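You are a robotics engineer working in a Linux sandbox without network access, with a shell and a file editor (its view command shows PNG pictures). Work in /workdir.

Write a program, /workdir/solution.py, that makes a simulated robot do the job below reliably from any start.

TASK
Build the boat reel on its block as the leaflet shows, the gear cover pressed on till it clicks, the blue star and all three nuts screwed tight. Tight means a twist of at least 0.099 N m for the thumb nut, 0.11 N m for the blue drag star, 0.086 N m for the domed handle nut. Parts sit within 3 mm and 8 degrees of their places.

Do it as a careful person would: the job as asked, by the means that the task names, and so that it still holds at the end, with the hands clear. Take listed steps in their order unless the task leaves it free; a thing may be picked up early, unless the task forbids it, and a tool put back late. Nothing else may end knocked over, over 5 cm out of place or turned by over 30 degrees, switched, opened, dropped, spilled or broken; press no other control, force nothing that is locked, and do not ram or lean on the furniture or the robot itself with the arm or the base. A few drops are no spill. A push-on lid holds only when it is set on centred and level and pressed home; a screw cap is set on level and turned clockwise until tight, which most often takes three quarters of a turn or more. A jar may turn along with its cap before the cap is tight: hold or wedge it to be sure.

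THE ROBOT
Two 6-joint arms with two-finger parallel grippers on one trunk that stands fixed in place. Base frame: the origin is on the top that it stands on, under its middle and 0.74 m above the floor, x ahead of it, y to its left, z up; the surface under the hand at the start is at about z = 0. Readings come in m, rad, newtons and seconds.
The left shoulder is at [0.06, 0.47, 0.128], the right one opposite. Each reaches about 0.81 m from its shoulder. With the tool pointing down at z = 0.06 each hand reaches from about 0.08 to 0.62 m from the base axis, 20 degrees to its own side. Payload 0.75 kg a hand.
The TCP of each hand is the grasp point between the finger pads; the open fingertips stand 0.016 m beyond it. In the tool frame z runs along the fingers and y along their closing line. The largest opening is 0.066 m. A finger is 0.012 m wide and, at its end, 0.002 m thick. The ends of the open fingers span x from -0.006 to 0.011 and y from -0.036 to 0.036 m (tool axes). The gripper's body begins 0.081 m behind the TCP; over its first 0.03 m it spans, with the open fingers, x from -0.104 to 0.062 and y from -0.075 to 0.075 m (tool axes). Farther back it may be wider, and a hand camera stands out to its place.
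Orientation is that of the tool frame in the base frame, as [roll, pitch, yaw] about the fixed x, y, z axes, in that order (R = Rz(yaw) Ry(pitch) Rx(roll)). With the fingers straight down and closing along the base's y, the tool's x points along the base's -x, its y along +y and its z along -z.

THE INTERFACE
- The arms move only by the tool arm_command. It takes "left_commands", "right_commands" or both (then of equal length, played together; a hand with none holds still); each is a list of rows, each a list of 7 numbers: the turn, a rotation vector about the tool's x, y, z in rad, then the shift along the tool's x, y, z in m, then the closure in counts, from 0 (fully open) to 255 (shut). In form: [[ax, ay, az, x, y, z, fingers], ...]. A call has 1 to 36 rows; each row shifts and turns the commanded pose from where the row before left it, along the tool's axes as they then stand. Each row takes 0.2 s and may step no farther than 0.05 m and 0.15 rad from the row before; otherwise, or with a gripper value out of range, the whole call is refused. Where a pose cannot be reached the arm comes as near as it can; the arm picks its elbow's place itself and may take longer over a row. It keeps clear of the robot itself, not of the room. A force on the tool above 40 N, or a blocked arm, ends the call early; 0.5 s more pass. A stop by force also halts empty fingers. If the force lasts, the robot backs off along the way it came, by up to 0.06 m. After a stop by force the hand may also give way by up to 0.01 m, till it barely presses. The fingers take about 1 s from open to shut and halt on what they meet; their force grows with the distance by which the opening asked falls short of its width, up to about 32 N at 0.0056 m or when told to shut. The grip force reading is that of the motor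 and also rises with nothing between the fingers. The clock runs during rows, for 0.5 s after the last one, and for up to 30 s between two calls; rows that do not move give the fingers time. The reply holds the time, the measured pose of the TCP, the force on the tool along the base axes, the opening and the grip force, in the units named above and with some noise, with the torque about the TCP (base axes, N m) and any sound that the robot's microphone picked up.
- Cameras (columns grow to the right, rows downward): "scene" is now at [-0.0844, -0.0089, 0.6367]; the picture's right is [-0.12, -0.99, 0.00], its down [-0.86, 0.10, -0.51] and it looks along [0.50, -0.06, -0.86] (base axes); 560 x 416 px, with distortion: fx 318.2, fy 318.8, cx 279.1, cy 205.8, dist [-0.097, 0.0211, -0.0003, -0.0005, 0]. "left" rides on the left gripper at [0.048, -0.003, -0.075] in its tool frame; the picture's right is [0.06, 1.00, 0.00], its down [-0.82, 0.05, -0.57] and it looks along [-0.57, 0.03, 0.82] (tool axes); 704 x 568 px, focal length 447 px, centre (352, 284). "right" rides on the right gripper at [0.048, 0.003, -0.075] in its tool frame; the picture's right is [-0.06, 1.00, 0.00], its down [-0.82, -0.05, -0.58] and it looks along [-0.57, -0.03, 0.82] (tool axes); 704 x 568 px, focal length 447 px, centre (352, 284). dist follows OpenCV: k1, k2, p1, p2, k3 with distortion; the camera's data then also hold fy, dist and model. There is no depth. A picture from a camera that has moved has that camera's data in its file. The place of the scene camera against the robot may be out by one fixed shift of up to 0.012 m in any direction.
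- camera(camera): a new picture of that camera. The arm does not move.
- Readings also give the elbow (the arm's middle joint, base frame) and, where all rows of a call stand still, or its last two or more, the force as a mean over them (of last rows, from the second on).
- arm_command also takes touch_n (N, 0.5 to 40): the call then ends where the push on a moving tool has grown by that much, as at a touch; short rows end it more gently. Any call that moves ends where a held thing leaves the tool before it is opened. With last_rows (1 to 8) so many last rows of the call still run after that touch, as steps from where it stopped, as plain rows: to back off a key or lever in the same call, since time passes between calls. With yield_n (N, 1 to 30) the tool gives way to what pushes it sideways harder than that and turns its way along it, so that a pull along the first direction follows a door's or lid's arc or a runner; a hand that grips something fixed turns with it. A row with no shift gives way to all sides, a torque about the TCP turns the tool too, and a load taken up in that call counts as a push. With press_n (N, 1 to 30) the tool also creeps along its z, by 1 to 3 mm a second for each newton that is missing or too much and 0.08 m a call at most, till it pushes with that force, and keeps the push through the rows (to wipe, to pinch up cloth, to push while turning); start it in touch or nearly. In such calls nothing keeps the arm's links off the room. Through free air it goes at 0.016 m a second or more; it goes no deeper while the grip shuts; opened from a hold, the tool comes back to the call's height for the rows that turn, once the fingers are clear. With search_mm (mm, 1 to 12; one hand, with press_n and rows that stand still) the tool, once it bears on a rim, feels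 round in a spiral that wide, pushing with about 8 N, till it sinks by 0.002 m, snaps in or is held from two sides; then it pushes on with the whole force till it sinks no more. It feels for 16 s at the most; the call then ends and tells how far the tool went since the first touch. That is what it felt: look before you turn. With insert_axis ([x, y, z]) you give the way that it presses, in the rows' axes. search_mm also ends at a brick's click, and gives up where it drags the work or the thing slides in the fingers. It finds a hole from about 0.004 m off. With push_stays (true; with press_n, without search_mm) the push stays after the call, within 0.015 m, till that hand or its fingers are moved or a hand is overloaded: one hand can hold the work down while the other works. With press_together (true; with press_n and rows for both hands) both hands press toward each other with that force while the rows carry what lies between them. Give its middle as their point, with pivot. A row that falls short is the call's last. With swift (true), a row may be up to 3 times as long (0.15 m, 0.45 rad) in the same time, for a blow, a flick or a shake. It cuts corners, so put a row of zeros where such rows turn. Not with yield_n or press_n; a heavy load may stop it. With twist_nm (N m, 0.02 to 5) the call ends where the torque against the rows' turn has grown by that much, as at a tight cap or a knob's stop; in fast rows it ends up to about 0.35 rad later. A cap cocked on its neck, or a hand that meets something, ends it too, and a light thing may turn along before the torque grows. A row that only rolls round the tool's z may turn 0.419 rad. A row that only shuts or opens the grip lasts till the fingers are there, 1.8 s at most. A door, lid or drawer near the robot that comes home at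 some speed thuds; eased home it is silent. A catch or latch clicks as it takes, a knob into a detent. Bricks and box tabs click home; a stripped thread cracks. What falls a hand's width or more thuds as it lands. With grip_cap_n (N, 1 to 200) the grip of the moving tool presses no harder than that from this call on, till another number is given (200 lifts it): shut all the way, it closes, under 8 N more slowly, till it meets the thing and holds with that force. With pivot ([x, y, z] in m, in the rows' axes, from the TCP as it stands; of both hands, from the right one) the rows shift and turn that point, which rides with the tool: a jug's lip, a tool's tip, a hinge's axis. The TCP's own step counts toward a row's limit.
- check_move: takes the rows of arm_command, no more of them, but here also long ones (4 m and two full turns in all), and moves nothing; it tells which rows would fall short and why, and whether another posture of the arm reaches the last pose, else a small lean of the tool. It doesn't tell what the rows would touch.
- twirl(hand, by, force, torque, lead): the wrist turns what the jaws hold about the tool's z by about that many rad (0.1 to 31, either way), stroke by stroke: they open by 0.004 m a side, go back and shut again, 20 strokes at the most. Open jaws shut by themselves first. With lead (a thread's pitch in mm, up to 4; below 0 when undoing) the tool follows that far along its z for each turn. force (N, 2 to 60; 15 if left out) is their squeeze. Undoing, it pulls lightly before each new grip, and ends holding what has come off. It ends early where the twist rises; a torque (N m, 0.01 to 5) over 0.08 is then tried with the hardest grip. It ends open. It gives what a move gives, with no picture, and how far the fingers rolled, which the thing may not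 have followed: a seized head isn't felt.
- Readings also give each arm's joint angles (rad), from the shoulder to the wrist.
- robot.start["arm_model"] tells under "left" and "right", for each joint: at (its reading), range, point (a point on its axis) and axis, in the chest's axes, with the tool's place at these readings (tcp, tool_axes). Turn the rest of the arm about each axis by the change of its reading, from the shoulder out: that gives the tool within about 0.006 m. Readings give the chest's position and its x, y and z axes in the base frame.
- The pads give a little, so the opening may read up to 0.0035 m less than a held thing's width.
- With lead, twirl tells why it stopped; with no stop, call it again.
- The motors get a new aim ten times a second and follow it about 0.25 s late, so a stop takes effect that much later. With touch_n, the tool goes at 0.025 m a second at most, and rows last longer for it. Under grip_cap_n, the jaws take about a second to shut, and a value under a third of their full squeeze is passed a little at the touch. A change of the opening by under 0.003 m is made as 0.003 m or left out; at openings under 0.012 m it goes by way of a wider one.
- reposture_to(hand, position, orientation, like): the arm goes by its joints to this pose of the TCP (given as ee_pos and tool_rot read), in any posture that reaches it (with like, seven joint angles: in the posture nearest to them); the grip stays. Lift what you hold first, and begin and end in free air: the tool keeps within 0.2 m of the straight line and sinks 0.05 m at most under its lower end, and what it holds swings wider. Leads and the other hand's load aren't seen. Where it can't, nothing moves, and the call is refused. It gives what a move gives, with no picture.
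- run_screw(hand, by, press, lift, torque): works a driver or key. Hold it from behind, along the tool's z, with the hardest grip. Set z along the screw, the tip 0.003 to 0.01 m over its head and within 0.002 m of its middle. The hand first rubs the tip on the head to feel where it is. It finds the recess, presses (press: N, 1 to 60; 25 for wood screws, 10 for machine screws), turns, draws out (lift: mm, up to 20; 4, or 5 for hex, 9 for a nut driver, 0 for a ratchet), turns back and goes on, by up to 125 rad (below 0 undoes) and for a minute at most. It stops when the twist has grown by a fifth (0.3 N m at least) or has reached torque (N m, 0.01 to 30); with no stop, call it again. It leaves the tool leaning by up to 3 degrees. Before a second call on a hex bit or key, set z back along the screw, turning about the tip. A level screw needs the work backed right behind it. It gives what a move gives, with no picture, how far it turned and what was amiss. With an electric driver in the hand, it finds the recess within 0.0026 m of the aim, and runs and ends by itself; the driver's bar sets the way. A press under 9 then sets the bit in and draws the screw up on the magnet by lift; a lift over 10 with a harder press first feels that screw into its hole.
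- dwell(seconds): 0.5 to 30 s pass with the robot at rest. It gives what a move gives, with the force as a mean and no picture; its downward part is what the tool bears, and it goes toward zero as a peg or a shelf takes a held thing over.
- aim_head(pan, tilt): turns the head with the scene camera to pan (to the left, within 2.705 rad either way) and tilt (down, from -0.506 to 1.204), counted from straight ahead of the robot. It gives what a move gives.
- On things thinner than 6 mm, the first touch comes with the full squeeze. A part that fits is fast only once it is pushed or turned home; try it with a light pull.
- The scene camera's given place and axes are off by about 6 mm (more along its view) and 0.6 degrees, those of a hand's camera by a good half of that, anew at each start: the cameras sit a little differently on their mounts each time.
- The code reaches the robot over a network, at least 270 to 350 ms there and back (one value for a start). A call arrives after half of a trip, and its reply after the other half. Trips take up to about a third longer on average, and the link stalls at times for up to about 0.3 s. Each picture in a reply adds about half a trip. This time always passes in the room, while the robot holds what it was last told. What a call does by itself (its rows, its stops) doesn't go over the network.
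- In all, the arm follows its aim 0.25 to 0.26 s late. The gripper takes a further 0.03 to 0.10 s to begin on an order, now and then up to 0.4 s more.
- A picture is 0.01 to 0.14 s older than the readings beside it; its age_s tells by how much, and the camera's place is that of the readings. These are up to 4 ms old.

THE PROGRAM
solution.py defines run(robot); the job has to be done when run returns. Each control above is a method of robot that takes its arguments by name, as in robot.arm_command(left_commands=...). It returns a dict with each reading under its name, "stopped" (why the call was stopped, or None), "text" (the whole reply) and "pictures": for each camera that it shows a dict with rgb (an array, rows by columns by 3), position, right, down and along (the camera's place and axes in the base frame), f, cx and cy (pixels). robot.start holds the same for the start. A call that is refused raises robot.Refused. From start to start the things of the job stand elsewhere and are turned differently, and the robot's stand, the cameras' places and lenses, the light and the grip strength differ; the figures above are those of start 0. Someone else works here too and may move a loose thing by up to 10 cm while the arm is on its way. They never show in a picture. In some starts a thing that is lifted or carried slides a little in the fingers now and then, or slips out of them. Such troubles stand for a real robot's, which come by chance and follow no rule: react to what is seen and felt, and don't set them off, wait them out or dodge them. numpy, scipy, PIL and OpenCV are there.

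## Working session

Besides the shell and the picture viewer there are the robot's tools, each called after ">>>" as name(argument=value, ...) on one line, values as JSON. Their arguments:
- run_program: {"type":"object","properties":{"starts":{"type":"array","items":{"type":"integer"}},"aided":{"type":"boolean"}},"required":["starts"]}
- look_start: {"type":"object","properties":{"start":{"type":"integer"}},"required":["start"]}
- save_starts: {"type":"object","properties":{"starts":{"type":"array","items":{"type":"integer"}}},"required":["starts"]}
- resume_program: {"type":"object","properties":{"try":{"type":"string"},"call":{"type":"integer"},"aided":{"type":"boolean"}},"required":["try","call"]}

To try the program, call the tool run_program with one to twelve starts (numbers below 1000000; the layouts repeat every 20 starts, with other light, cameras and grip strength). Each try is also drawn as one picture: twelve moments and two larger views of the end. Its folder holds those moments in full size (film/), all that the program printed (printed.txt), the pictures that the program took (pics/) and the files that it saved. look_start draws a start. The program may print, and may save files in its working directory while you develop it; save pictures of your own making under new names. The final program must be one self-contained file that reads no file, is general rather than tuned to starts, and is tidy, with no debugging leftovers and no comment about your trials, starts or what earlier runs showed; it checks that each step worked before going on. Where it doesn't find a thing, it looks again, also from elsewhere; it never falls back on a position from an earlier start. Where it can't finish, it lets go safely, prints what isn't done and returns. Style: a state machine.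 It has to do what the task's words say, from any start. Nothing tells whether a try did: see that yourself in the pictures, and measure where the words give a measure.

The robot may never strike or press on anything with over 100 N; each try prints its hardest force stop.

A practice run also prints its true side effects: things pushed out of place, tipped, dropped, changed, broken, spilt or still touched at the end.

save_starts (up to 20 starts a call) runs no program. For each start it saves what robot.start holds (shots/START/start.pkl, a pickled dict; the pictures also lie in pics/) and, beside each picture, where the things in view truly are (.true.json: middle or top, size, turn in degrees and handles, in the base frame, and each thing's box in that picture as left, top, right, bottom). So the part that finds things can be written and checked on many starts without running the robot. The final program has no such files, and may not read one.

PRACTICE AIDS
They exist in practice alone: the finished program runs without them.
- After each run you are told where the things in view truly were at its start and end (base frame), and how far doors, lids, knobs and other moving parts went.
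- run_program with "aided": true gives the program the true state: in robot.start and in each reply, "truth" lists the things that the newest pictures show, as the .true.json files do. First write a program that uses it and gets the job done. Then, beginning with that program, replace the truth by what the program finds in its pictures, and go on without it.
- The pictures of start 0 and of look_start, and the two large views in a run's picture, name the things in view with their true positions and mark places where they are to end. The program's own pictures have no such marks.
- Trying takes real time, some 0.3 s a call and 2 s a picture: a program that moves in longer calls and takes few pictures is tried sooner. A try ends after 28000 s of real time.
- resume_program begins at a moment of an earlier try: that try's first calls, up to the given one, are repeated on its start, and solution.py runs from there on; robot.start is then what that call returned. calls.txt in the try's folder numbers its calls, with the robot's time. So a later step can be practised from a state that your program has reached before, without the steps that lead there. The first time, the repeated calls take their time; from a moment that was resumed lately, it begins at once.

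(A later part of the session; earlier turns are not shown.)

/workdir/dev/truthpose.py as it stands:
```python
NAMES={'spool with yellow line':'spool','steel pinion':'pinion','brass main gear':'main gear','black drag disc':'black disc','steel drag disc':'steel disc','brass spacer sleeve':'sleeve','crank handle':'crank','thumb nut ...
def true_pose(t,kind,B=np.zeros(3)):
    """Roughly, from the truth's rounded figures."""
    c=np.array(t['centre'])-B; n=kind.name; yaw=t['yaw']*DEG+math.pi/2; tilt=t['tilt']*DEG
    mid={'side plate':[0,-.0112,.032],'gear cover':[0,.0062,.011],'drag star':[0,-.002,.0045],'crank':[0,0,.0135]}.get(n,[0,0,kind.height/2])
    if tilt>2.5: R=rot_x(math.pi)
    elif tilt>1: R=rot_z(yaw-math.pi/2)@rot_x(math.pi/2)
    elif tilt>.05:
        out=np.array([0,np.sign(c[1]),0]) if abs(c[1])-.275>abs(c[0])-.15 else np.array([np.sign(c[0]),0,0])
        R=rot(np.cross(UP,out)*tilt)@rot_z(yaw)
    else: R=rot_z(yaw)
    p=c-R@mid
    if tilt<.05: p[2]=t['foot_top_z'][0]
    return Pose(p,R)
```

```bash
cd /workdir; cat src/55_plan.py src/58_find.py; cat dev/x3.py dev/job.py dev/harness.py
```

```text
# ---------------------------------------------------------------- planning

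REGRASP_COST = 4.0
HOVER = 0.035


def disc(radius):
    return cv2.getStructuringElement(cv2.MORPH_ELLIPSE, (2 * radius + 1, 2 * radius + 1))


class Terrain:
    """The height of all that stands on the table, by the millimetre, grown by several margins."""

    CORNER, SIZE = np.array([-0.45, -0.68]), (900, 1360)

    def __init__(self, ground, bodies):
        self.grown = {0: ground.copy()}
        for body in bodies:
            points = body.pose(body.shape.skin)
            np.maximum.at(self.grown[0].reshape(-1), self.cells(points), points[:, 2].astype(np.float32))
        for last, margin in ((0, 1), (1, 3), (3, 6), (6, 12)):
            self.grown[margin] = cv2.dilate(self.grown[last], disc(margin - last))

    @classmethod
    def bare(cls, feet, leaflet):
        """The heights of the board with its stands, the leaflet behind it, the arms' feet and the mast between them."""
        x, y = np.indices(cls.SIZE) + cls.CORNER[:, None, None] / MM
        heights = np.where((np.abs(x) <= BOARD_HALF[0] / MM) & (np.abs(y) <= BOARD_HALF[1] / MM), BOARD_TOP / MM, 0.0)
        behind, aside = ((x - leaflet.p[0] / MM) * leaflet.R[0, k] + (y - leaflet.p[1] / MM) * leaflet.R[1, k] for k in (0, 1))
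        heights = np.maximum(heights, np.clip(LEAFLET_SLOPE * behind + 3, 0, 270) * (np.abs(aside) < 216))
        for cx, cy, half_x, half_y, top in STANDS:
            heights[(np.abs(x - cx) <= half_x) & (np.abs(y - cy) <= half_y)] = top
        mast = np.mean([foot([-SHOULDER[0], 0, 0]) for foot in feet], axis=0)
        posts = [(mast, 72, 20), (mast, 38, 600)] + [(foot.p, *size) for foot in feet for size in ((112, 18), (80, 260))]
        for centre, radius, top in posts:
            heights[np.hypot(x - centre[0] / MM, y - centre[1] / MM) < radius] = top
        return (heights * MM).astype(np.float32)

    def cells(self, points):
        index = ((points[..., :2] - self.CORNER.astype(points.dtype)) * 1000 + 0.5).astype(np.int32)
        return np.clip(index[..., 0], 0, self.SIZE[0] - 1) * self.SIZE[1] + np.clip(index[..., 1], 0, self.SIZE[1] - 1)

    def height(self, points, margin=0):
        return self.grown[margin].reshape(-1)[self.cells(points)]

    def covers(self, eye, points):
        """Which of the points something that stands on the board or the table hides from the eye."""
        shares = np.linspace(0, 0.95, 50)[:, None, None] ** 2
        rays = points + shares * (eye - points)
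        return (self.height(rays, 3) > np.maximum(rays[..., 2], BOARD_TOP + 1 * MM)).any(axis=0)

    def headroom(self, points, p, R, margins):
        """For each margin and tool pose: how far the lowest of the tool's points is over the terrain."""
        world = points.astype(np.float32) @ R.astype(np.float32).transpose(0, 2, 1) + p.astype(np.float32)[:, None]
        cells = self.cells(world)
        return [(world[..., 2] - self.grown[margin].reshape(-1)[cells]).min(axis=1) for margin in margins]

    def crowding(self, fingers, p, R):
        """The cost of being near things at these tool poses; infinite at a collision."""
        costs = []
        for first in range(0, len(p), 500):
            some = slice(first, first + 500)
            at1, at3, at6 = self.headroom(fingers, p[some], R[some], (1, 3, 6))
            hand6, hand12 = self.headroom(HAND_POINTS, p[some], R[some], (6, 12))
            cost = 1.5 * (at1 < 1.9 * MM) + 2.0 * (at3 < 0.5 * MM) + 0.7 * (at6 < 0) + 1.5 * (hand12 < 12 * MM)
            costs.append(np.where((at1 < 0.9 * MM) | (hand6 < 4 * MM), np.inf, cost))
        return np.concatenate(costs) if costs else np.zeros(0)

    def free_spots(self, radius, count=8):
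        """Places on the board with room round them, spread over its middle."""
        free = cv2.distanceTransform((np.abs(self.grown[0] - BOARD_TOP) < 1 * MM).astype(np.uint8), cv2.DIST_L2, 5) * MM
        grid = np.array([(x, y, BOARD_TOP) for x in np.arange(-0.09, 0.11, 0.008) for y in np.arange(-0.24, 0.241, 0.008)])
        room = free.reshape(-1)[self.cells(grid)] - radius
        worth = np.where(room > 12 * MM, np.minimum(room, 0.035) - 0.1 * np.abs(grid[:, 1]), -np.inf)
        spots = []
        while len(spots) < count and worth.max() > -np.inf:
            spots.append(grid[np.argmax(worth)])
            worth[np.linalg.norm(grid - spots[-1], axis=1) < 0.055] = -np.inf
        return spots


def approach(R):
    """The way up from a grip that keeps the fingers off the part: square to their closing line."""
    return unit(UP - R[..., 1] * R[..., 2:, 1])


def strain(arm, p, R, care):
    """The cost of the arm's posture: a stretched arm is inexact, and joints need room."""
    room, bend = arm.room(p, R), arm.joints_for(p, R)[..., 2]
    cost = care * (np.maximum(1.3 - bend, 0) / 0.3) ** 2 + 0.5 * np.maximum(1 - room / 0.06, 0) ** 2
    return np.where(room > 0.004, cost, np.inf)


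def upright(arm, point, pivot):
    """The cost and the orientation, at roll 0, that is as near to upright as the arm can be with the tool's pivot at point."""
    leans = np.array([[0, 0, 0]] + [rot_z(way * DEG)[0] * lean * DEG for lean in np.arange(1, 12) for way in range(0, 360, 30)])
    R = np.array([rot(lean) @ DOWN for lean in leans])
    p = point - R @ pivot
    cost = strain(arm, p, R, 1.0) + 50 * (arm.room(p, R) < 0.01) + np.sum(leans ** 2, axis=1) / (3 * DEG) ** 2
    k = np.argmin(cost)
    return cost[k], R[k] @ rot_z(-arm.mirror * arm.joints_for(p[k], R[k])[5])


def hold_costs(arm, terrain, kind, poses, holds, rise=HOVER, care=0.5, upright=0.0):
    """The cost of holding a part at each of the poses (rows) by each of the holds (columns), and rising from there."""
    part_p, part_R = np.array([pose.p for pose in poses]), np.array([pose.R for pose in poses])
    R = (part_R[:, None] @ np.array([hold.R for hold in holds])).reshape(-1, 3, 3)
    p = (part_p[:, None] + np.array([hold.p for hold in holds]) @ part_R.transpose(0, 2, 1)).reshape(-1, 3)
    lean, cost = np.arccos(np.clip(-R[:, 2, 2], -1, 1)), np.full(len(p), np.inf)
    k = np.flatnonzero((lean < 54 * DEG) & (np.abs(R[:, 2, 1]) < 0.48))
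    high = p[k] + rise * approach(R[k])
    cost[k] = (np.maximum(strain(arm, p[k], R[k], care), strain(arm, high, R[k], care * (rise != HOVER)))
               + (lean[k] / (35 * DEG)) ** 2 + upright * (lean[k] / (4 * DEG)) ** 2 + 8 * R[k, 2, 1] ** 2)
    k = np.flatnonzero(cost < 60)
    cost[k] += terrain.crowding(kind.fingers, p[k], R[k])
    k = np.flatnonzero((cost < 60) & (np.abs(R[:, 2, 1]) > 0.05))
    cost[k] += terrain.crowding(kind.fingers, p[k] + 0.6 * HOVER * approach(R[k]), R[k])
    return np.where(cost < 60, cost, np.inf).reshape(len(poses), len(holds))


class Plan:
    """The cheapest way to bring a part to its seat: straight, or by setting it down and taking it anew."""

    def __init__(self, arms, terrain, kind, seat, place, straight=True):
        self.arms, self.terrain, self.kind, self.seat, self.straight = arms, terrain, kind, seat, straight
        spins = ROUND if kind.torque else kind.twins
        self.spins = [Pose(R=rot_z(2 * math.pi * k / spins)) for k in range(spins)]
        self.seats = [place * spin for spin in self.spins]
        self.stages, self.stage_values = [], np.zeros(0)

    def _seat_costs(self, arm, holds):
        return hold_costs(arm, self.terrain, self.kind, [pose.shifted(self.seat.leave * UP) for pose in self.seats], holds,
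                          self.seat.top - self.seat.leave + 8 * MM, care=2.0, upright=bool(self.kind.torque))

    def _onward(self, arm, holds):
        """The cost of the rest of the way, for each seat and stage (rows) and each hold (columns)."""
        costs = self._seat_costs(arm, holds) + (0 if self.straight else np.inf)
        if not self.stages:
            return costs
        return np.vstack([costs, hold_costs(arm, self.terrain, self.kind, self.stages, holds) + self.stage_values[:, None]])

    def _add_stages(self, tipped):
        """Work out, for places where the part could be set down, what it costs to go on from there."""
        kind, groups = self.kind, []
        for n, spot in enumerate(self.terrain.free_spots(kind.radius)):
            for k in range(12):
                ways = [(Pose(), 0 if kind.twins == ROUND else k)]
                if tipped and kind.rolls:
                    lying = Pose([-kind.height / 2, 0, kind.radius], rot_y(math.pi / 2))
                    ways += [(lying, 20 + k), (lying * Pose(R=rot_z(math.pi)), 20 + k)]
                    ways += [(Pose(kind.height * UP, rot_y(math.pi)), 40)] * (kind.name == "thumb nut")
                self.stages += [Pose(spot, rot_z(k * 30 * DEG)) * way for way, _ in ways]
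                groups += [50 * n + group for _, group in ways]
        if not self.stages:
            return
        costs = [hold_costs(arm, self.terrain, kind, self.stages, kind.holds) for arm in self.arms]
        onward = [self._seat_costs(arm, kind.holds).min(axis=0) for arm in self.arms]
        own = np.array([hold.cost for hold in kind.holds])
        for _ in range(4):
            best = np.full(max(groups) + 1, np.inf)
            for cost, rest in zip(costs, onward):
                np.minimum.at(best, groups, (cost + own + rest).min(axis=1))
            self.stage_values = best[groups] + REGRASP_COST
            onward = [np.minimum(rest, (cost + self.stage_values[:, None]).min(axis=0)) for cost, rest in zip(costs, onward)]

    def _best_grasp(self, likenesses, holds, shun):
        options = [(np.inf, None)]
        for arm in self.arms:
            picks = hold_costs(arm, self.terrain, self.kind, likenesses, holds) + [hold.cost for hold in holds]
            for R in (R for shunned_arm, R in shun if shunned_arm is arm):
                alike = np.einsum("lij,hij->lh", [like.R.T @ R for like in likenesses], [hold.R for hold in holds]) > 2.85
                picks += 4.0 * alike
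            usable = [k for k in np.argsort(picks.min(axis=0))[:80] if np.isfinite(picks[:, k].min())]
            if usable:
                totals = picks[:, usable].min(axis=0) + self._onward(arm, [holds[k] for k in usable]).min(axis=0)
                k = usable[np.argmin(totals)]
                options.append((totals.min(), (arm, likenesses[np.argmin(picks[:, k])], holds[k], picks[:, k].min())))
        return min(options, key=lambda option: option[0])

    def grasp(self, pose, shun=()):
        """The arm, a likeness of the part's pose and the hold on that; or None. Tool poses like those in shun cost more."""
        likenesses = self.kind.likenesses(pose)
        self.cost, best = self._best_grasp(likenesses, self.kind.holds, shun)
        if self.cost > REGRASP_COST + 1:
            self._add_stages(tipped=pose.tilt > 60 * DEG)
            self.cost, best = self._best_grasp(likenesses, self.kind.holds, shun)
        if best is None or best[3] > 5:
            self.cost, best = min((self.cost, best), self._best_grasp(likenesses, self.kind.odd_holds(), shun),
                                  key=lambda option: option[0])
        return best and best[:3]

    def destination(self, arm, hold):
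        """Where to bring the part that the arm holds so: its seat and its turn there, or no seat and a pose; or None."""
        costs = self._onward(arm, [hold])[:, 0]
        if costs.min() > REGRASP_COST + 3 and not self.stages:
            self._add_stages(tipped=hold.R[2, 2] > -0.6)
            costs = self._onward(arm, [hold])[:, 0]
        best = np.argmin(costs)
        return (self.seat if best < len(self.seats) else None, (self.spins + self.stages)[best]) if np.isfinite(costs[best]) else None


def route(arm, terrain, goal, points):
    """Joint readings that lead the tool up, over everything with these of its points, and down to goal."""
    end = arm.joints_for(goal.p, goal.R)
    count = math.ceil(max(np.abs((end - arm.q) * [20, 20, 16, 10, 10, 8]).max(), 1))
    plain = [arm.pose_at(q) for q in np.linspace(arm.q, end, count + 1)]
    R = np.array([pose.R for pose in plain])
    shoulder = arm.base.value(SHOULDER * [1, arm.mirror, 1])
    wrists = np.array([pose.p for pose in plain]) - HAND * R[:, :, 2] - shoulder
    reach, lifts = np.maximum(np.linalg.norm(wrists, axis=1), 0.58), np.zeros(count + 1)
    for _ in range(4):
        height = wrists[:, 2] + lifts
        inward = np.minimum(np.sqrt(np.maximum(reach ** 2 - height ** 2, 0)) / np.linalg.norm(wrists[:, :2], axis=1), 1)
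        p = shoulder + np.c_[wrists[:, :2] * inward[:, None], height] + HAND * R[:, :, 2]
        lack = 12 * MM - terrain.headroom(points, p, R, (12,))[0]
        if lack.max() < 1 * MM:
            break
        needs = maximum_filter1d(lifts + np.clip(lack, 0, 0.12), 3)
        lifts = np.minimum(np.maximum.accumulate(needs), np.maximum.accumulate(needs[::-1])[::-1])
    across = np.clip(arm.joints_for(p, R), JOINTS_LOW - 0.1, JOINTS_HIGH)
    across[:, 5] = np.linspace(arm.q[5], end[5], count + 1)
    rise = arm.line(arm.q, arm.pose_at(across[0]), 0.025, False) if lifts[0] > 1 * MM else []
    return rise + list(across[1:]) + arm.line(across[-1], goal, 0.02, True)


def vantage(arm, terrain, point, distance, shun=()):
    """The cost and the tool pose of a good view of the point from that far, unlike the views from the eyes in shun."""
    mount = arm.camera.place.value
    R = np.array([level(yaw * DEG) @ rot_y(lean * DEG) for yaw in range(0, 360, 15) for lean in (-10, 0, 10, 20, 30)])
    p = point - R @ mount([0, -0.1 * distance, distance])
    sights = unit(p + R @ mount.p - point)
    cost = strain(arm, p, R, 0.3) + 4 * (1 - sights[:, 2]) + 0.15 * np.abs(arm.joints_for(p, R) - arm.q).sum(axis=1)
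    for eye in shun:
        cost += 3 * np.exp((sights @ unit(eye - point) - 1) / 0.1)
    rays = point + np.linspace(0.015, distance, 30)[:, None, None] * sights
    cost += 3 * (terrain.height(rays, 6) > rays[..., 2] + 10 * MM).any(axis=0)
    cost[p[:, 2] < 0.09] = np.inf
    cost[terrain.headroom(np.vstack([HAND_POINTS, finger_points(OPEN, OPEN)]), p, R, (12,))[0] < 25 * MM] = np.inf
    return cost.min(), Pose(p[np.argmin(cost)], R[np.argmin(cost)])
# ---------------------------------------------------------------- recognising parts

LIKELY, FAINT = 0.6, 0.45


def edge_tensor(rgb):
    """The products xx, xy and yy of the picture's relative slopes."""
    rgb = rgb.astype(np.float32)
    brightness = cv2.blur(rgb.mean(axis=2), (5, 5))[..., None] + 25
    dx, dy = (cv2.Sobel(rgb, -1, x, 1 - x) / 8 / brightness for x in (1, 0))
    return np.stack([(dx * dx).sum(axis=2), (dx * dy).sum(axis=2), (dy * dy).sum(axis=2)], axis=-1)


def spots_in(view, terrain):
    """How bold, and where, edges run in more than one direction, apart from what stands on the terrain. The boldest come first."""
    grid = np.stack(np.meshgrid(np.arange(1.5, view.width, 4), np.arange(1.5, view.height, 4)), axis=-1)
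    ground = view.on_level(grid.reshape(-1, 2), 0.0)
    bare = ~terrain.covers(view.pose.p, ground) & (np.linalg.norm(ground - view.pose.p, axis=1) < 0.42)
    bare &= np.linalg.norm(np.abs(view.on_level(grid.reshape(-1, 2), BOARD_TOP)[:, :2]) - BOARD_HALF, axis=1) > 9 * MM
    bare = cv2.resize(bare.reshape(grid.shape[:2]).astype(np.uint8), (view.width, view.height), interpolation=cv2.INTER_NEAREST)
    tensor = edge_tensor(view.rgb)
    tensor *= (cv2.erode(bare & view.free, disc(3)) / (tensor[..., 0] + tensor[..., 2] + 0.12 ** 2))[..., None]
    scale = 4 * MM * view.f / view.pose.p[2]
    xx, xy, yy = cv2.GaussianBlur(tensor, (0, 0), scale).transpose(2, 0, 1)
    bold = (xx + yy) / 2 - np.hypot((xx - yy) / 2, xy)
    peaks = np.argwhere((bold >= cv2.dilate(bold, disc(round(2.5 * scale)))) & (bold > 0.03))
    return sorted(((bold[v, u], np.array([u, v], float)) for v, u in peaks), key=lambda spot: -spot[0])


def restings(kind, turns, point, terrain):
    """How a part with one of these orientations can rest near point: its middle's height, its orientation and
    whether it is tipped off a step."""
    around = arc(0, 0, kind.radius + 5 * MM, 0, 345, 24) @ np.eye(2, 3)
    uphill, skin = terrain.height(point + around) @ around, kind.shape.skin[::5] - kind.middle
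    tries = [(0, 0)]
    if np.linalg.norm(uphill) > 1e-5:
        tries += [(1, 0), (-1, 0)] + [(0, tip) for tip in (12, 24, 36) if kind.radius > 12 * MM]
    poses = {}
    for (k, turn), (slide, tip) in itertools.product(enumerate(turns), tries):
        R = rot(np.cross(unit(uphill), UP) * tip * DEG) @ turn
        points = skin @ R.T + slide * (kind.radius + 5 * MM) * unit(uphill)
        height = (terrain.height(point + points) - points[:, 2]).max()
        poses[k, tip, round(height / (2 * MM))] = height, R, tip > 0
    return list(poses.values())


def even_places(edges, known, count):
    """Pixels on a body's bare surface, away from its edges, each with a way along which the picture should not change."""
    view, body = edges.view, edges.body
    some = slice(None, None, len(body.shape.skin) // count + 1)
    points, walls = body.pose(body.shape.skin[some]), body.shape.walls[some]
    pixels, depth = view.project(points)
    bare = view.shows(pixels, depth) & ~np.any([other.hides(view.pose.p, points, -0.5 * MM) for other in (body, *known)], axis=0)
    bare &= np.linalg.norm(pixels[:, None] - edges.pixels, axis=2).min(axis=1, initial=np.inf) > 3.5
    up = unit(view.project(points + 0.1 * MM * body.pose.R[:, 2])[0] - pixels)
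    return np.vstack([pixels[bare], pixels[bare & ~walls]]), np.vstack([up[bare], up[bare & ~walls, ::-1] * [1, -1]])


class Sighting(Body):
    """A part of some kind, fitted to pictures from a guess. worth tells how well it fits them, from 0 to 1."""

    def __init__(self, kind, pose, tipped, views, known):
        belief, views = Belief(), [copy.copy(view) for view in views]
        body = Placed(belief, kind.shape, pose, spread(1.5, 5 if tipped else 0.7, 3 if tipped else 0.4, 5))
        cameras = [Placed(belief, None, view.pose, spread(0.8, 0.1)) for view in views]
        for view, camera in zip(views, cameras):
            belief.absorb(view, camera, [body], known, widest=3)
        super().__init__(kind.shape, body.pose)
        for view, camera in zip(views, cameras):
            view.pose = camera.pose
        self.kind, self.tipped, self.middle = kind, tipped, self.pose(kind.middle)
        lengths, marks = np.array([self._fit(view, known) for view in views]).T
        self.worth = marks @ lengths / (lengths.sum() + 1) * self._colour_fit(views[0])
        self.evidence = (self.worth - FAINT) * lengths.sum() / len(views)

    def _fit(self, view, known):
        """How much of its edges the view shows, and a mark for how clearly they are there with an even surface between."""
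        edges = Edges(view, self, known, 3)
        if len(edges.points) < 5:
            return 0, 0
        across, along = view.slopes(edges.pixels, edges.normals), view.slopes(edges.pixels, edges.normals[:, ::-1] * [1, -1])
        lengths, found = edges.lengths(), edges.match(view.pose, self.pose, 1.0)[1] / edges.weights / 0.8
        found *= np.clip(across / (across + along + 1e-9) + 0.25, 0.5, 1)
        pixels, ways = even_places(edges, known, 600)
        slopes = view.slopes(pixels, ways) if len(pixels) else np.zeros(1)
        return lengths.sum(), found @ lengths / lengths.sum() - 0.25 * np.mean(slopes / (slopes + 0.07 ** 2))

    def _colour_fit(self, view):
        pixels, depth = view.project(self.pose(self.shape.skin[::7]))
        shown = view.shows(pixels, depth)
        if shown.mean() < 0.6:
            return 0.0
        brass = np.percentile(colour_cues(view.sample(pixels[shown][None])[0])[:, BRASS], 65)
        lack = {BRASS: 0.18 - brass, LIGHT: brass - 0.15, DARK: brass - 0.15}.get(self.kind.colour, 0)
        return float(np.clip(1 - 4 * lack, 0, 1))

    def differs(self, other):
        """Whether the other is another kind of part, or one that points another way."""
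        along = self.pose.R[:, 2] @ other.pose.R[:, 2]
        return other.kind is not self.kind or (abs(along) if self.kind.two_ended else along) < 0.8

    def rests_on(self, terrain):
        """Whether it neither floats nor sticks in other things."""
        points = self.pose(self.shape.skin[::3])
        return (points[:, 2] - terrain.height(points, 1)).min() < 3 * MM and np.mean(points[:, 2] < terrain.height(points) - 2 * MM) < 0.2


def sightings(kind, pixel, views, terrain, known):
    """The ways in which a part of this kind could be what the first view shows near that pixel."""
    view, half, reach = views[0], 56, 22
    point = view.on_level(pixel, terrain.height(view.on_level(pixel, BOARD_TOP)) + kind.middle[2])
    zoom = min(17 * np.linalg.norm(point - view.pose.p) / (kind.size * view.f), 1.5)
    patch = cv2.getRectSubPix(view.rgb, (round((2 * half + 1) / zoom),) * 2, tuple(pixel))
    tensor, angles = edge_tensor(cv2.resize(patch, (2 * half + 1,) * 2, interpolation=cv2.INTER_AREA)), np.arange(8) * math.pi / 8
    across = np.maximum(tensor @ np.array([np.cos(angles) ** 2, np.sin(2 * angles), np.sin(angles) ** 2], np.float32), 0)
    maps = across / (across + 0.05 ** 2) * (across / (tensor[..., :1] + tensor[..., 2:] + 1e-9)) ** 3
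    windows = sliding_window_view(cv2.GaussianBlur(maps, (0, 0), 0.7), (2 * reach + 1,) * 2, axis=(0, 1))

    def responses(pixels, ways):
        """For each shift of the pixels: how clearly the picture changes there along the ways."""
        u, v = np.clip(np.round((pixels - pixel) * zoom).astype(int) + half - reach, 0, 2 * (half - reach)).T
        return windows[v, u, np.round(np.arctan2(ways[:, 1], ways[:, 0]) * 8 / math.pi).astype(int) % 8]

    found = []
    for turns in kind.ways():
        guesses = []
        for height, R, tipped in restings(kind, turns, point, terrain):
            edges = Edges(view, Body(kind.shape, Pose(view.on_level(pixel, height) - R @ kind.middle, R)), reach=0)
            lengths, uneven = edges.lengths(), responses(*even_places(edges, (), 200))
            scores = (np.tensordot(lengths, responses(edges.pixels, edges.normals), 1) / (lengths.sum() + 2 / zoom)
                      - 0.5 * uneven.sum(axis=0) / (len(uneven) + 3))
            shift = (np.array(np.unravel_index(np.argmax(scores), scores.shape)[::-1]) - reach) / zoom
            guesses.append((scores.max(), Pose(view.on_level(pixel + shift, height) - R @ kind.middle, R), tipped))
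        guesses.sort(key=lambda guess: -guess[0])
        found += [Sighting(kind, pose, tipped, views, known) for score, pose, tipped in guesses[:4] if score > 0.22]
    return [sighting for sighting in found if sighting.rests_on(terrain)]
exec(open('/workdir/dev/truthpose.py').read())
import time
def true_things(cell):
    T=cell.robot.camera(camera='scene').get('truth')
    if T is None: return []
    T=T['things'] if isinstance(T,dict) else T
    if not hasattr(cell,'B'):
        D=[t for t in T if t['name']=='steel drag disc']
        if not D: return []
        cell.B=np.array(D[0]['centre'])*[1,1,0]-[.085,0,0]
    return [dict(t,centre=np.array(t['centre'])-cell.B) for t in T]
NSHOT=[0]; JOB=[None]
def now(cell): return max(a.reply['t'] for a in cell.arms)
def kn(p): return p.kind.name if hasattr(p,'kind') else 'leaflet'
_look=Cell.look
def look(cell,arm):
    h=JOB[0].hand if JOB[0] else None; focus=h.part if h and h.part in cell.parts else None; before=arm.pose; pb=focus.place.value if focus else None
    v=_look(cell,arm); bs=cell.bodies(); NSHOT[0]+=1; v.n=NSHOT[0]; tag=sys._getframe(2 if sys._getframe(1).f_code.co_name=='look' else 1).f_code.co_name
    im=draw(v,[Edges(v,b,bs,3) for b in ([cell.frame,focus] if focus else bs)],scale=1); label(im,f'{NSHOT[0]} {tag}'); Image.fromarray(im).save(f'L{NSHOT[0]:03d}.jpg',quality=85)
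    print(f'    look {NSHOT[0]} {tag} {arm.side[0]}: arm',(arm.pose.minus(before)[:3]*1e3).round(1),('%s %s %s sup %.2f/%d'%('held' if focus.carrier is arm else 'free',kn(focus).replace(' ','_'),(focus.place.value.minus(pb)*([1e3]*3+[1/DEG]*3)).round(1),*v.support[focus]) if focus in v.support else ''),'frame %.2f/%d'%v.support[cell.frame],'ABSENT '+str(['%s %.2f/%d'%(kn(p),*v.support[p]) for p in v.absent]) if v.absent else '')
    return v
Cell.look=look
def show(s): return '%s@%s t%.0f w%.2f e%.1f'%(s.kind.name,(s.middle*1e3).round(),s.pose.tilt/DEG,s.worth,s.evidence)
_note=Search.note
def snote(self,found,views):
    top=sorted(found,key=lambda s:-s.evidence); top=top[:1]+[s for s in top if s.differs(top[0])][:1]
    print('  note t=%.0f look %d:'%(now(self.cell),NSHOT[0]),sys._getframe(1).f_code.co_name,*[show(s)+' |' for s in top],(self.examined[-1][0]*1e3).round() if not top and self.examined else ''); _note(self,found,views)
Search.note=snote
def compare(cell):
    for t in true_things(cell):
        if t['name'] in NAMES:
            P=[p for p in cell.parts if p.kind.name==NAMES[t['name']]]
            if not P: print('  CMP MISSING',t['name'],t['centre']*1e3,t['tilt']); continue
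            p=min(P,key=lambda p:np.linalg.norm(p.pose(p.kind.middle)-t['centre'])); d=(p.pose(p.kind.middle)-t['centre'])*1e3
            if np.linalg.norm(d)>3.5 or (abs(p.pose.tilt-t['tilt'])>.1 and not p.kind.two_ended): print('  CMP OFF',t['name'],t['centre']*1e3,d.round(1),round(p.pose.tilt/DEG),round(t['tilt']/DEG))
def hnote(h,tag):
    arm=h.arm; r=arm.reply; s=arm.side; rel=h.offset
    print(f'  {tag}: t={r["t"]:.0f} gap %.1f'%(arm.gap*1e3),'Mz %.2f'%r[s+'_moment'][2],'Fz %.0f'%r[s+'_ft_force'][2],'part %s tilt %.1f yaw %.1f'%((rel.p*1e3).round(1),rel.tilt/DEG,rel.yaw/DEG),'tip',(h.place.inv()(arm.pose(TIP*UP))*1e3).round(1),'lean %.0f roll %.2f'%(math.acos(-arm.pose.R[2,2])/DEG,arm.roll),(r['stopped'] or '')[:70],*[l for l in r['text'].split('\n') if 'heard' in l or 'out of reach' in l])
def noted(name):
    f=getattr(Handling,name)
    def g(h,*a,**k):
        try: return f(h,*a,**k)
        finally: hnote(h,name+' '+' '.join('%.1f'%(x*1e3 if abs(x)<1 else x) for x in a if isinstance(x,(int,float))))
    setattr(Handling,name,g)
for _n in ('close','pick','carry','centre','lower','press','_stroke','refind','leave_seated','set_down','put_back'): noted(_n)
def stated(name):
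    f=getattr(Job,name)
    def g(j):
        JOB[0]=j; h=j.hand
        if name in('search','choose') and j.cell and getattr(j.robot,'n',0):
            j.saved_n=j.robot.n+getattr(j,'n0',0); j.saved_state=name; j.saved_shot=NSHOT[0]; j.plan=None; g0=j.cell.ground; j.cell.ground=None; vs=j.views
            pickle.dump(j,open(f'ck{j.saved_n}.pkl','wb')); j.cell.ground=g0
        print(f'{name.upper()} {h.kind.name+" "+h.arm.side if h and name!="choose" else j.todo[0].kind if j.todo else ""} t={now(j.cell) if j.cell else 0:.0f} call {getattr(j.robot,"n",0)+getattr(j,"n0",0)} cpu {time.process_time():.0f} real {time.time()-T0:.0f}'+(f' cost {j.plan.cost:.1f} from {(h.part.pose.p*1e3).round()} tilt {h.part.pose.tilt/DEG:.0f}' if name=='pick' else '')+(' | '+str(h.arm.reply['stopped']) if name=='recover' and h else ''))
        r=f(j)
        if name=='search': print('  missing',[k.name for k in j.cell.missing]); compare(j.cell)
        return r
    setattr(Job,name,g)
for _n in State:
    if _n is not State.END: stated(_n.name.lower())
T0=time.time()
def resume(robot,path):
    j=pickle.load(open(glob.glob('/workdir/runs/'+path+'.pkl')[0],'rb')); j.robot=j.cell.robot=robot; j.n0=j.saved_n; NSHOT[0]=j.saved_shot; j.cell.map_ground()
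    for a in j.cell.arms: a.robot=robot
    K=make_kinds()
    for k in j.cell.kinds.values(): k.__dict__.update({a:b for a,b in K[k.name].__dict__.items()})
    for p in j.cell.parts: p.shape=p.kind.shape
    j.todo=list(SEATS[len(SEATS)-len(j.todo):]); j.set_up=lambda:State[j.saved_state.upper()]
    Job.__getstate__=lambda s:{k:v for k,v in s.__dict__.items() if k!='set_up'}
    j.run()
def job(robot):
    try: run(robot)
    except Exception:
        import traceback; traceback.print_exc()
"""Development only: records all calls, replays them offline."""
import pickle, copy, numpy as np, cv2, os
def pack(r):
    r=dict(r)
    if r.get('pictures'): r['pictures']={k:dict(v,rgb=cv2.imencode('.png',np.ascontiguousarray(v['rgb']),[cv2.IMWRITE_PNG_COMPRESSION,1])[1]) for k,v in r['pictures'].items()}
    return r
def unpack(r):
    r=dict(r)
    if r.get('pictures'): r['pictures']={k:dict(v,rgb=cv2.imdecode(v['rgb'],1)) for k,v in r['pictures'].items()}
    return r
class Recorder:
    def __init__(s,robot,name='rec.pkl'):
        s._r=robot; s.start=robot.start; s.Refused=robot.Refused; s._f=open(name,'wb'); s.n=0; s.note('start',{},pack(robot.start))
    def note(s,name,kw,r): pickle.dump((name,kw,r),s._f); s._f.flush()
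    def __getattr__(s,name):
        if name.startswith('_'): raise AttributeError(name)
        def f(**kw):
            r=getattr(s._r,name)(**kw); s.n+=1; s.note(name,kw,pack(r)); return r
        return f
    def __reduce__(s): return (str,('robot',))
def records(path):
    f=open(path,'rb')
    while True:
        try: yield pickle.load(f)
        except EOFError: return
class End(Exception): pass
class Replay:
    """Gives back the recorded replies; calls are matched by name in order."""
    class Refused(Exception): pass
        s.L=[l for l in records(path) if l[0]!='note']; s.start=unpack(s.L[0][2]); s.n=0
    def note(s,*a): pass
    def __getattr__(s,name):
        if name.startswith('_'): raise AttributeError(name)
        def f(**kw):
            if s.n+1>=len(s.L): raise End()
            if name=='camera':
                while s.L[s.n+1][0]!='camera':
                    s.n+=1
                    if s.n+1>=len(s.L): raise End()
            elif s.L[s.n+1][0]=='camera':
                return next(l[2] for l in s.L[s.n::-1] if l[0]!='camera')
            s.n+=1; return unpack(s.L[s.n][2])
        return f
    def __reduce__(s): return (str,('robot',))
```

```bash
cd /workdir; grep -v "^    look" runs/032_start20/log.txt | cut -c1-220 | head -120
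```

```text
SET_UP spool t=0 call 0 cpu 1 real 0
SEARCH spool t=102 call 41 cpu 6 real 93
  note t=117 look 11: expect side plate@[  0. 179.  53.] t0 w0.89 e41.0 | 
  note t=120 look 12: expect main gear@[ 90. 170.  19.] t0 w0.75 e5.9 | 
  note t=120 look 12: expect black disc@[85. 85. 23.] t0 w0.75 e11.4 | 
  note t=120 look 12: expect steel disc@[85.  0. 23.] t0 w0.93 e14.8 | 
  note t=139 look 14: expect drag star@[-100. -197.   25.] t0 w0.90 e36.6 | 
  note t=153 look 16: expect crank@[  80. -151.   33.] t0 w0.71 e23.4 | 
  note t=157 look 17: follow pinion@[ 89. -81.  20.] t0 w0.66 e2.5 | pinion@[ 93. -80.  20.] t90 w0.46 e0.1 | 
  note t=166 look 18: follow gear cover@[ -23. -287.   21.] t22 w0.91 e50.7 | thumb nut@[ -35. -296.    8.] t180 w0.41 e-1.7 | 
  note t=178 look 19: follow sleeve@[  35. -274.   22.] t0 w0.88 e17.3 | sleeve@[  35. -275.   20.] t90 w0.44 e-0.1 | 
  note t=186 look 20: follow domed nut@[-190. -173.    6.] t0 w0.73 e6.6 | domed nut@[-187. -174.    7.] t90 w0.43 e-0.4 | 
  note t=194 look 21: follow [ -84. -190.   21.]
  note t=200 look 22: follow [  86. -104.   21.]
  note t=206 look 23: follow thumb nut@[  28. -282.    7.] t91 w0.09 e-5.6 | 
  note t=221 look 24: follow thumb nut@[ 15. 307.   8.] t0 w0.85 e10.1 | thumb nut@[ 15. 306.   8.] t180 w0.51 e1.9 | 
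  note t=228 look 25: follow thumb nut@[-25. 325.   8.] t0 w0.82 e12.8 | thumb nut@[-23. 327.   7.] t90 w0.50 e1.4 | 
  note t=233 look 26: follow spool@[-132.  253.   36.] t9 w0.89 e14.8 | spool@[-109.  258.   47.] t118 w0.25 e-6.9 | 
  missing []
  CMP OFF spool with yellow line [-131.  256.   34.] [-0.7 -3.2  1.7] 9 0
  CMP OFF steel pinion [122.  -9.  21.] [-32.8 -72.   -0.6] 0 0
  CMP OFF black gear cover [ -23. -287.   21.] [ 0.   0.2 -0. ] 22 1261
CHOOSE spool t=233 call 77 cpu 34 real 271
PICK spool left t=233 call 77 cpu 34 real 271 cost 3.6 from [-132.  250.   16.] tilt 9
  close : t=254 gap 47.6 Mz 0.00 Fz 2 part [-131.1  255.7   15.2] tilt 0.7 yaw 87.3 tip [-131.   259.9   38.3] lean 12 roll -2.83 
  pick : t=258 gap 47.6 Mz -0.07 Fz -9 part [-131.6  257.2   38.5] tilt 2.0 yaw 87.5 tip [-131.5  260.9   61.6] lean 12 roll -2.82 
CARRY spool left t=258 call 89 cpu 35 real 292
  carry 64.8: t=269 gap 47.0 Mz -0.02 Fz -7 part [-1.1  0.9 64.1] tilt 0.2 yaw 0.1 tip [ 3.4  1.  88. ] lean 8 roll 0.32 
FIT spool left t=269 call 93 cpu 37 real 306
  centre 64.8: t=293 gap 47.0 Mz -0.03 Fz -0 part [-0.5 -0.2 64. ] tilt 0.7 yaw -0.1 tip [ 4.   0.1 87.9] lean 8 roll 0.32 
  lower 57.8: t=297 gap 47.0 Mz 0.00 Fz 5 part [ 0.4  0.3 62.4] tilt 0.4 yaw -0.0 tip [ 4.6  0.4 86.4] lean 9 roll 0.32 
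  press 6.0: t=304 gap 47.0 Mz 0.00 Fz 2 part [-0.4  0.6  0.2] tilt 1.1 yaw 0.3 tip [ 3.8  0.6 24.2] lean 10 roll 0.33 stopped in row 2 (left hand): it sank and bears again, or is held from
  lower 2.0: t=304 gap 47.0 Mz 0.00 Fz 2 part [-0.4  0.6  0.2] tilt 1.1 yaw 0.3 tip [ 3.8  0.6 24.2] lean 10 roll 0.33 stopped in row 2 (left hand): it sank and bears again, or is held from
CHECK spool left t=304 call 111 cpu 39 real 343
  leave_seated : t=310 gap 62.9 Mz -0.01 Fz -5 part [-0.4  0.6 -0. ] tilt 0.4 yaw 0.3 tip [ 2.5  0.2 48.1] lean 10 roll 0.32 
CHOOSE side plate t=310 call 114 cpu 39 real 348
SEARCH side plate t=310 call 114 cpu 39 real 348
  note t=332 look 40: follow pinion@[122.  -9.  21.] t0 w0.62 e2.3 | pinion@[125.  -9.  20.] t90 w0.42 e-0.4 | 
  missing []
  CMP OFF black gear cover [ -23. -287.   21.] [ 0.   0.3 -0.3] 22 1261
CHOOSE side plate t=332 call 121 cpu 41 real 366
PICK side plate left t=332 call 121 cpu 41 real 366 cost 2.1 from [  0. 190.  21.] tilt 0
  close : t=362 gap 56.3 Mz -0.14 Fz 0 part [  0.6 189.7  21.2] tilt 0.2 yaw 0.1 tip [ -0.1 180.7  18.1] lean 20 roll -2.17 
  pick : t=365 gap 56.3 Mz 0.13 Fz -10 part [ -1.6 191.   42.3] tilt 0.8 yaw -0.4 tip [ -1.8 182.3  38.9] lean 19 roll -2.21 
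CARRY side plate left t=365 call 136 cpu 43 real 389
  carry 23.9: t=374 gap 56.3 Mz -0.02 Fz 2 part [ 1.2 -0.6 24.8] tilt 0.1 yaw -0.3 tip [ 1.1 -9.4 21.3] lean 20 roll -2.75 
FIT side plate left t=374 call 140 cpu 44 real 398
  centre 23.9: t=382 gap 56.3 Mz -0.03 Fz -1 part [ 0.3 -0.2 24.3] tilt 0.2 yaw -0.3 tip [ 0.1 -8.9 20.8] lean 20 roll -2.74 
  lower 16.9: t=385 gap 56.3 Mz 0.01 Fz 2 part [ 0.6  0.7 17. ] tilt 0.1 yaw 0.2 tip [ 0.5 -8.1 13.5] lean 20 roll -2.75 
  lower 12.8: t=388 gap 56.3 Mz -0.06 Fz 3 part [ 0.6 -0.  14.4] tilt 0.2 yaw 0.3 tip [ 0.5 -8.8 11. ] lean 20 roll -2.75 
  lower 1.5: t=391 gap 56.3 Mz -0.06 Fz 4 part [-0.9  0.1  2.7] tilt 0.3 yaw -0.2 tip [-1.  -8.6 -0.7] lean 20 roll -2.74 
CHECK side plate left t=391 call 148 cpu 44 real 412
  leave_seated : t=396 gap 66.1 Mz 0.06 Fz -7 part [-0.6 -0.4  0.3] tilt 0.0 yaw 0.0 tip [-0.9 -7.2 23.6] lean 19 roll -2.75 
CHOOSE thumb nut t=396 call 151 cpu 44 real 418
PICK thumb nut left t=396 call 151 cpu 44 real 418 cost 3.0 from [ 15. 307.  -0.] tilt 0
  close : t=424 gap 14.8 Mz 0.09 Fz 2 part [ 14.9 307.1   0.2] tilt 0.3 yaw -165.0 tip [ 17.  307.    5.3] lean 3 roll 2.08 
  pick : t=427 gap 14.8 Mz -0.09 Fz -8 part [ 15.9 306.3  24.6] tilt 0.5 yaw -165.1 tip [ 17.4 306.6  29.4] lean 3 roll 2.09 
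CARRY thumb nut left t=427 call 166 cpu 45 real 441
  carry 11.8: t=442 gap 14.8 Mz -0.01 Fz 0 part [ 0.3 -0.2 10.7] tilt 0.6 yaw -0.1 tip [-1.  -0.  15.1] lean 2 roll -2.78 
FIT thumb nut left t=442 call 171 cpu 46 real 453
  centre 11.8: t=457 gap 14.8 Mz 0.00 Fz 2 part [ 0.2 -0.4 10.2] tilt 1.2 yaw -0.1 tip [-1.2 -0.2 14.5] lean 1 roll -2.78 
  lower 4.8: t=461 gap 14.8 Mz 0.01 Fz 6 part [-0.2 -0.2  7.5] tilt 0.1 yaw 0.4 tip [-1.5 -0.1 11.8] lean 3 roll -2.78 
  lower 6.0: t=463 gap 14.8 Mz 0.02 Fz 5 part [-0.2 -0.2  7.5] tilt 0.2 yaw 0.1 tip [-1.5 -0.1 11.8] lean 3 roll -2.78 
SCREW thumb nut left t=463 call 183 cpu 47 real 473
  _stroke 148.5: t=473 gap 14.8 Mz 0.09 Fz 4 part [-0.2 -0.2  6.7] tilt 0.2 yaw 79.9 tip [-0.3 -1.7 10.9] lean 3 roll 2.09 
  close : t=488 gap 14.2 Mz 0.03 Fz -3 part [-0.5 -0.1  6.3] tilt 0.3 yaw 79.8 tip [ 0.1 -0.3  9.7] lean 1 roll -2.20 
  _stroke 128.7: t=498 gap 13.9 Mz 0.07 Fz 0 part [-0.5 -0.1  5.5] tilt 0.3 yaw 159.7 tip [0.1 0.1 9.1] lean 1 roll 2.69 
  close : t=508 gap 14.5 Mz 0.00 Fz 2 part [-0.4 -0.   5.5] tilt 0.2 yaw 159.7 tip [ 0.3 -0.5 10.1] lean 2 roll -2.21 
  _stroke 128.7: t=520 gap 13.9 Mz 0.03 Fz 4 part [-0.4 -0.   4.7] tilt 0.2 yaw -119.9 tip [0.3 0.6 9.2] lean 1 roll 2.68 
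  close : t=532 gap 14.5 Mz 0.01 Fz -0 part [-0.4  0.   4.8] tilt 0.5 yaw -120.2 tip [ 1.1 -0.4  9.6] lean 1 roll -2.21 
  _stroke 128.7: t=542 gap 13.9 Mz 0.05 Fz 4 part [-0.4  0.   4. ] tilt 0.5 yaw -40.2 tip [0.9 1.4 8.7] lean 1 roll 2.68 
  close : t=552 gap 14.5 Mz -0.01 Fz 2 part [-0.5  0.1  4.2] tilt 0.4 yaw -39.9 tip [-0.  -0.6  9. ] lean 2 roll -2.21 
  _stroke 128.7: t=561 gap 13.9 Mz 0.09 Fz 3 part [-0.5  0.1  3.4] tilt 0.4 yaw 40.4 tip [0.9 1.3 8.1] lean 1 roll 2.68 
  close : t=575 gap 14.5 Mz -0.02 Fz 1 part [-0.4  0.1  3.4] tilt 0.7 yaw 40.5 tip [ 0.  -0.2  6.7] lean 2 roll -2.21 
  _stroke 128.7: t=590 gap 13.9 Mz 0.05 Fz 1 part [-0.4  0.1  2.6] tilt 0.7 yaw 120.4 tip [0.1 0.6 6.2] lean 1 roll 2.68 
  close : t=601 gap 14.5 Mz 0.00 Fz 2 part [-0.5  0.2  2.6] tilt 0.6 yaw 120.3 tip [ 0.1 -0.7  6.8] lean 2 roll -2.20 
  _stroke 128.7: t=615 gap 13.9 Mz 0.07 Fz -0 part [-0.5  0.2  1.8] tilt 0.6 yaw -159.8 tip [1.2 1.4 6.2] lean 1 roll 2.68 
  close : t=628 gap 13.9 Mz -0.05 Fz 2 part [-0.5  0.1  2. ] tilt 0.6 yaw -160.3 tip [-1.7  0.6  6.1] lean 2 roll -2.21 
  _stroke 128.7: t=638 gap 13.9 Mz 0.11 Fz 0 part [-0.5  0.1  1.2] tilt 0.6 yaw -79.4 tip [-0.6 -0.9  5.3] lean 2 roll 2.67 
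  close : t=651 gap 14.5 Mz -0.05 Fz 0 part [-0.5  0.1  1.2] tilt 0.4 yaw -79.8 tip [ 0.6 -0.6  5.4] lean 1 roll -2.20 
  _stroke 128.7: t=653 gap 14.2 Mz -0.16 Fz 4 part [-0.5  0.1  1.2] tilt 0.4 yaw -95.3 tip [ 1.2 -1.7  5.2] lean 1 roll -1.92 stopped in row 4 (left hand): the torque grew by the amount asked; the
  close : t=662 gap 13.9 Mz -0.02 Fz 0 part [-0.5  0.1  1.3] tilt 0.3 yaw -95.0 tip [ 1.5 -2.   5.8] lean 1 roll -1.93 
  _stroke 128.7: t=663 gap 14.2 Mz -0.12 Fz 3 part [-0.5  0.1  1.3] tilt 0.3 yaw -98.5 tip [ 1.5 -2.2  5.8] lean 1 roll -1.87 stopped in row 3 (left hand): the torque grew by the amount asked; the
  close : t=668 gap 13.9 Mz 0.01 Fz 1 part [-0.5  0.1  1.3] tilt 0.1 yaw -98.5 tip [ 1.5 -2.4  5.8] lean 1 roll -1.87 
  _stroke 207.9: t=670 gap 14.2 Mz -0.04 Fz 4 part [-0.5  0.1  1.2] tilt 0.1 yaw -102.7 tip [ 1.4 -2.6  5.7] lean 1 roll -1.80 stopped in row 3 (left hand): the torque grew by the amount asked; the
  close : t=674 gap 14.2 Mz 0.03 Fz 1 part [-0.5  0.   1.2] tilt 0.2 yaw -102.3 tip [ 1.5 -2.9  5.7] lean 1 roll -1.80 
  _stroke 207.9: t=675 gap 14.2 Mz -0.06 Fz 3 part [-0.5  0.   1.2] tilt 0.2 yaw -103.7 tip [ 1.6 -3.   5.7] lean 1 roll -1.78 stopped in row 3 (left hand): the torque grew by the amount asked; the
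CHECK thumb nut left t=675 call 266 cpu 53 real 708
  leave_seated : t=680 gap 30.2 Mz -0.02 Fz -4 part [-0.3 -0.2  0.8] tilt 0.3 yaw -103.7 tip [ 2.4 -2.9 34.2] lean 1 roll -1.79 
CHOOSE thumb nut t=680 call 269 cpu 54 real 713
PICK thumb nut left t=680 call 269 cpu 54 real 713 cost 1.6 from [-25. 325.   0.] tilt 0
  close : t=703 gap 14.8 Mz 0.02 Fz 1 part [-25.  324.8   0.4] tilt 0.5 yaw -104.9 tip [-25.2 324.2   4.4] lean 2 roll 0.99 
  pick : t=707 gap 14.8 Mz -0.07 Fz -7 part [-24.9 324.6  26.4] tilt 1.0 yaw -104.9 tip [-24.8 323.7  29.9] lean 2 roll 1.00 
CARRY thumb nut left t=707 call 284 cpu 54 real 734
  carry 11.8: t=716 gap 14.8 Mz 0.04 Fz 5 part [ 0.4 -0.6 12. ] tilt 0.3 yaw -0.2 tip [ 1.2 -0.3 15.7] lean 2 roll 2.89 
FIT thumb nut left t=716 call 288 cpu 55 real 744
  centre 11.8: t=720 gap 14.8 Mz -0.03 Fz -4 part [-0.  -0.2 12.4] tilt 0.2 yaw -0.3 tip [ 0.7  0.1 16.1] lean 3 roll 2.89 
  lower 4.8: t=724 gap 14.8 Mz -0.03 Fz 2 part [-0.3  0.   6.9] tilt 0.0 yaw -0.1 tip [ 0.4  0.3 10.6] lean 3 roll 2.88 
  lower 6.0: t=726 gap 14.8 Mz 0.03 Fz -2 part [-0.3  0.   6.9] tilt 0.0 yaw -0.1 tip [ 0.4  0.3 10.6] lean 3 roll 2.88 
SCREW thumb nut left t=726 call 293 cpu 55 real 754
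  close : t=737 gap 13.9 Mz -0.02 Fz 4 part [-0.2  0.2  6.8] tilt 0.5 yaw -0.3 tip [ 0.1 -0.6 11.2] lean 1 roll -2.20 
  _stroke 128.7: t=751 gap 13.9 Mz 0.07 Fz 3 part [-0.2  0.2  6. ] tilt 0.5 yaw 79.7 tip [ 0.1  0.2 10.6] lean 1 roll 2.68 
  close : t=761 gap 14.5 Mz -0.01 Fz 0 part [-0.2  0.3  6.1] tilt 0.9 yaw 79.5 tip [ 0.2 -0.5 10.4] lean 1 roll -2.21 
  _stroke 128.7: t=770 gap 13.9 Mz 0.06 Fz 3 part [-0.2  0.4  5.4] tilt 0.9 yaw 160.2 tip [1.2 0.3 9.6] lean 1 roll 2.67 
  close : t=780 gap 14.5 Mz 0.04 Fz 4 part [-0.1  0.5  5.5] tilt 1.1 yaw 160.1 tip [ 0.1 -0.9 10.6] lean 1 roll -2.22 
  _stroke 128.7: t=790 gap 13.9 Mz 0.01 Fz 1 part [-0.1  0.5  4.7] tilt 1.1 yaw -119.4 tip [0.8 0.4 9.7] lean 1 roll 2.67 
  close : t=801 gap 14.2 Mz -0.03 Fz -0 part [-0.1  0.5  4.9] tilt 0.9 yaw -119.4 tip [ 0.3 -1.1  9.9] lean 1 roll -2.21 
  _stroke 128.7: t=810 gap 13.9 Mz 0.08 Fz 0 part [-0.1  0.5  4.1] tilt 0.9 yaw -39.0 tip [1.1 0.4 8.7] lean 1 roll 2.68 
  close : t=820 gap 14.5 Mz -0.01 Fz -3 part [-0.1  0.5  4.1] tilt 1.2 yaw -37.7 tip [ 0.1 -0.6  8.3] lean 1 roll -2.21 
  _stroke 128.7: t=830 gap 13.9 Mz 0.05 Fz 2 part [-0.1  0.5  3.4] tilt 1.2 yaw 42.6 tip [0.3 0.2 7.4] lean 1 roll 2.68 
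  close : t=840 gap 14.2 Mz -0.05 Fz -0 part [-0.2  0.5  3.5] tilt 1.0 yaw 42.4 tip [ 0.6 -2.   6.8] lean 1 roll -2.22 
  _stroke 128.7: t=849 gap 13.9 Mz 0.07 Fz 1 part [-0.2  0.5  2.7] tilt 1.0 yaw 122.7 tip [2.1 0.8 6. ] lean 1 roll 2.67 
  close : t=860 gap 14.5 Mz -0.06 Fz -0 part [-0.1  0.5  2.7] tilt 0.9 yaw 122.4 tip [-0.1 -0.6  7. ] lean 1 roll -2.21 
  _stroke 128.7: t=871 gap 13.9 Mz 0.06 Fz 0 part [-0.1  0.5  2. ] tilt 0.9 yaw -157.1 tip [1.1 0.4 6.3] lean 1 roll 2.67 
  close : t=880 gap 14.5 Mz -0.06 Fz -0 part [-0.1  0.5  2.1] tilt 1.1 yaw -157.2 tip [-0.  -0.3  7. ] lean 1 roll -2.21 
  _stroke 128.7: t=891 gap 13.9 Mz 0.14 Fz 4 part [-0.   0.5  1.3] tilt 1.1 yaw -76.3 tip [0.6 0.2 6.1] lean 1 roll 2.67 
  close : t=900 gap 14.5 Mz 0.00 Fz 2 part [-0.1  0.5  1.4] tilt 1.1 yaw -76.6 tip [ 0.1 -0.4  6.2] lean 1 roll -2.21 
  _stroke 128.7: t=902 gap 13.9 Mz -0.18 Fz 4 part [-0.1  0.5  1.3] tilt 1.1 yaw -92.5 tip [0.1 0.4 6. ] lean 1 roll -1.92 stopped in row 4 (left hand): the torque grew by the amount asked; the
  close : t=912 gap 13.9 Mz 0.02 Fz 2 part [0.  0.5 1.4] tilt 0.8 yaw -92.5 tip [ 0.1 -2.7  5.5] lean 1 roll -1.93 
  _stroke 128.7: t=914 gap 14.2 Mz -0.01 Fz 7 part [0.  0.5 1.4] tilt 0.8 yaw -99.5 tip [-0.1 -3.5  5.7] lean 1 roll -1.80 stopped in row 4 (left hand): the torque grew by the amount asked; the
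```

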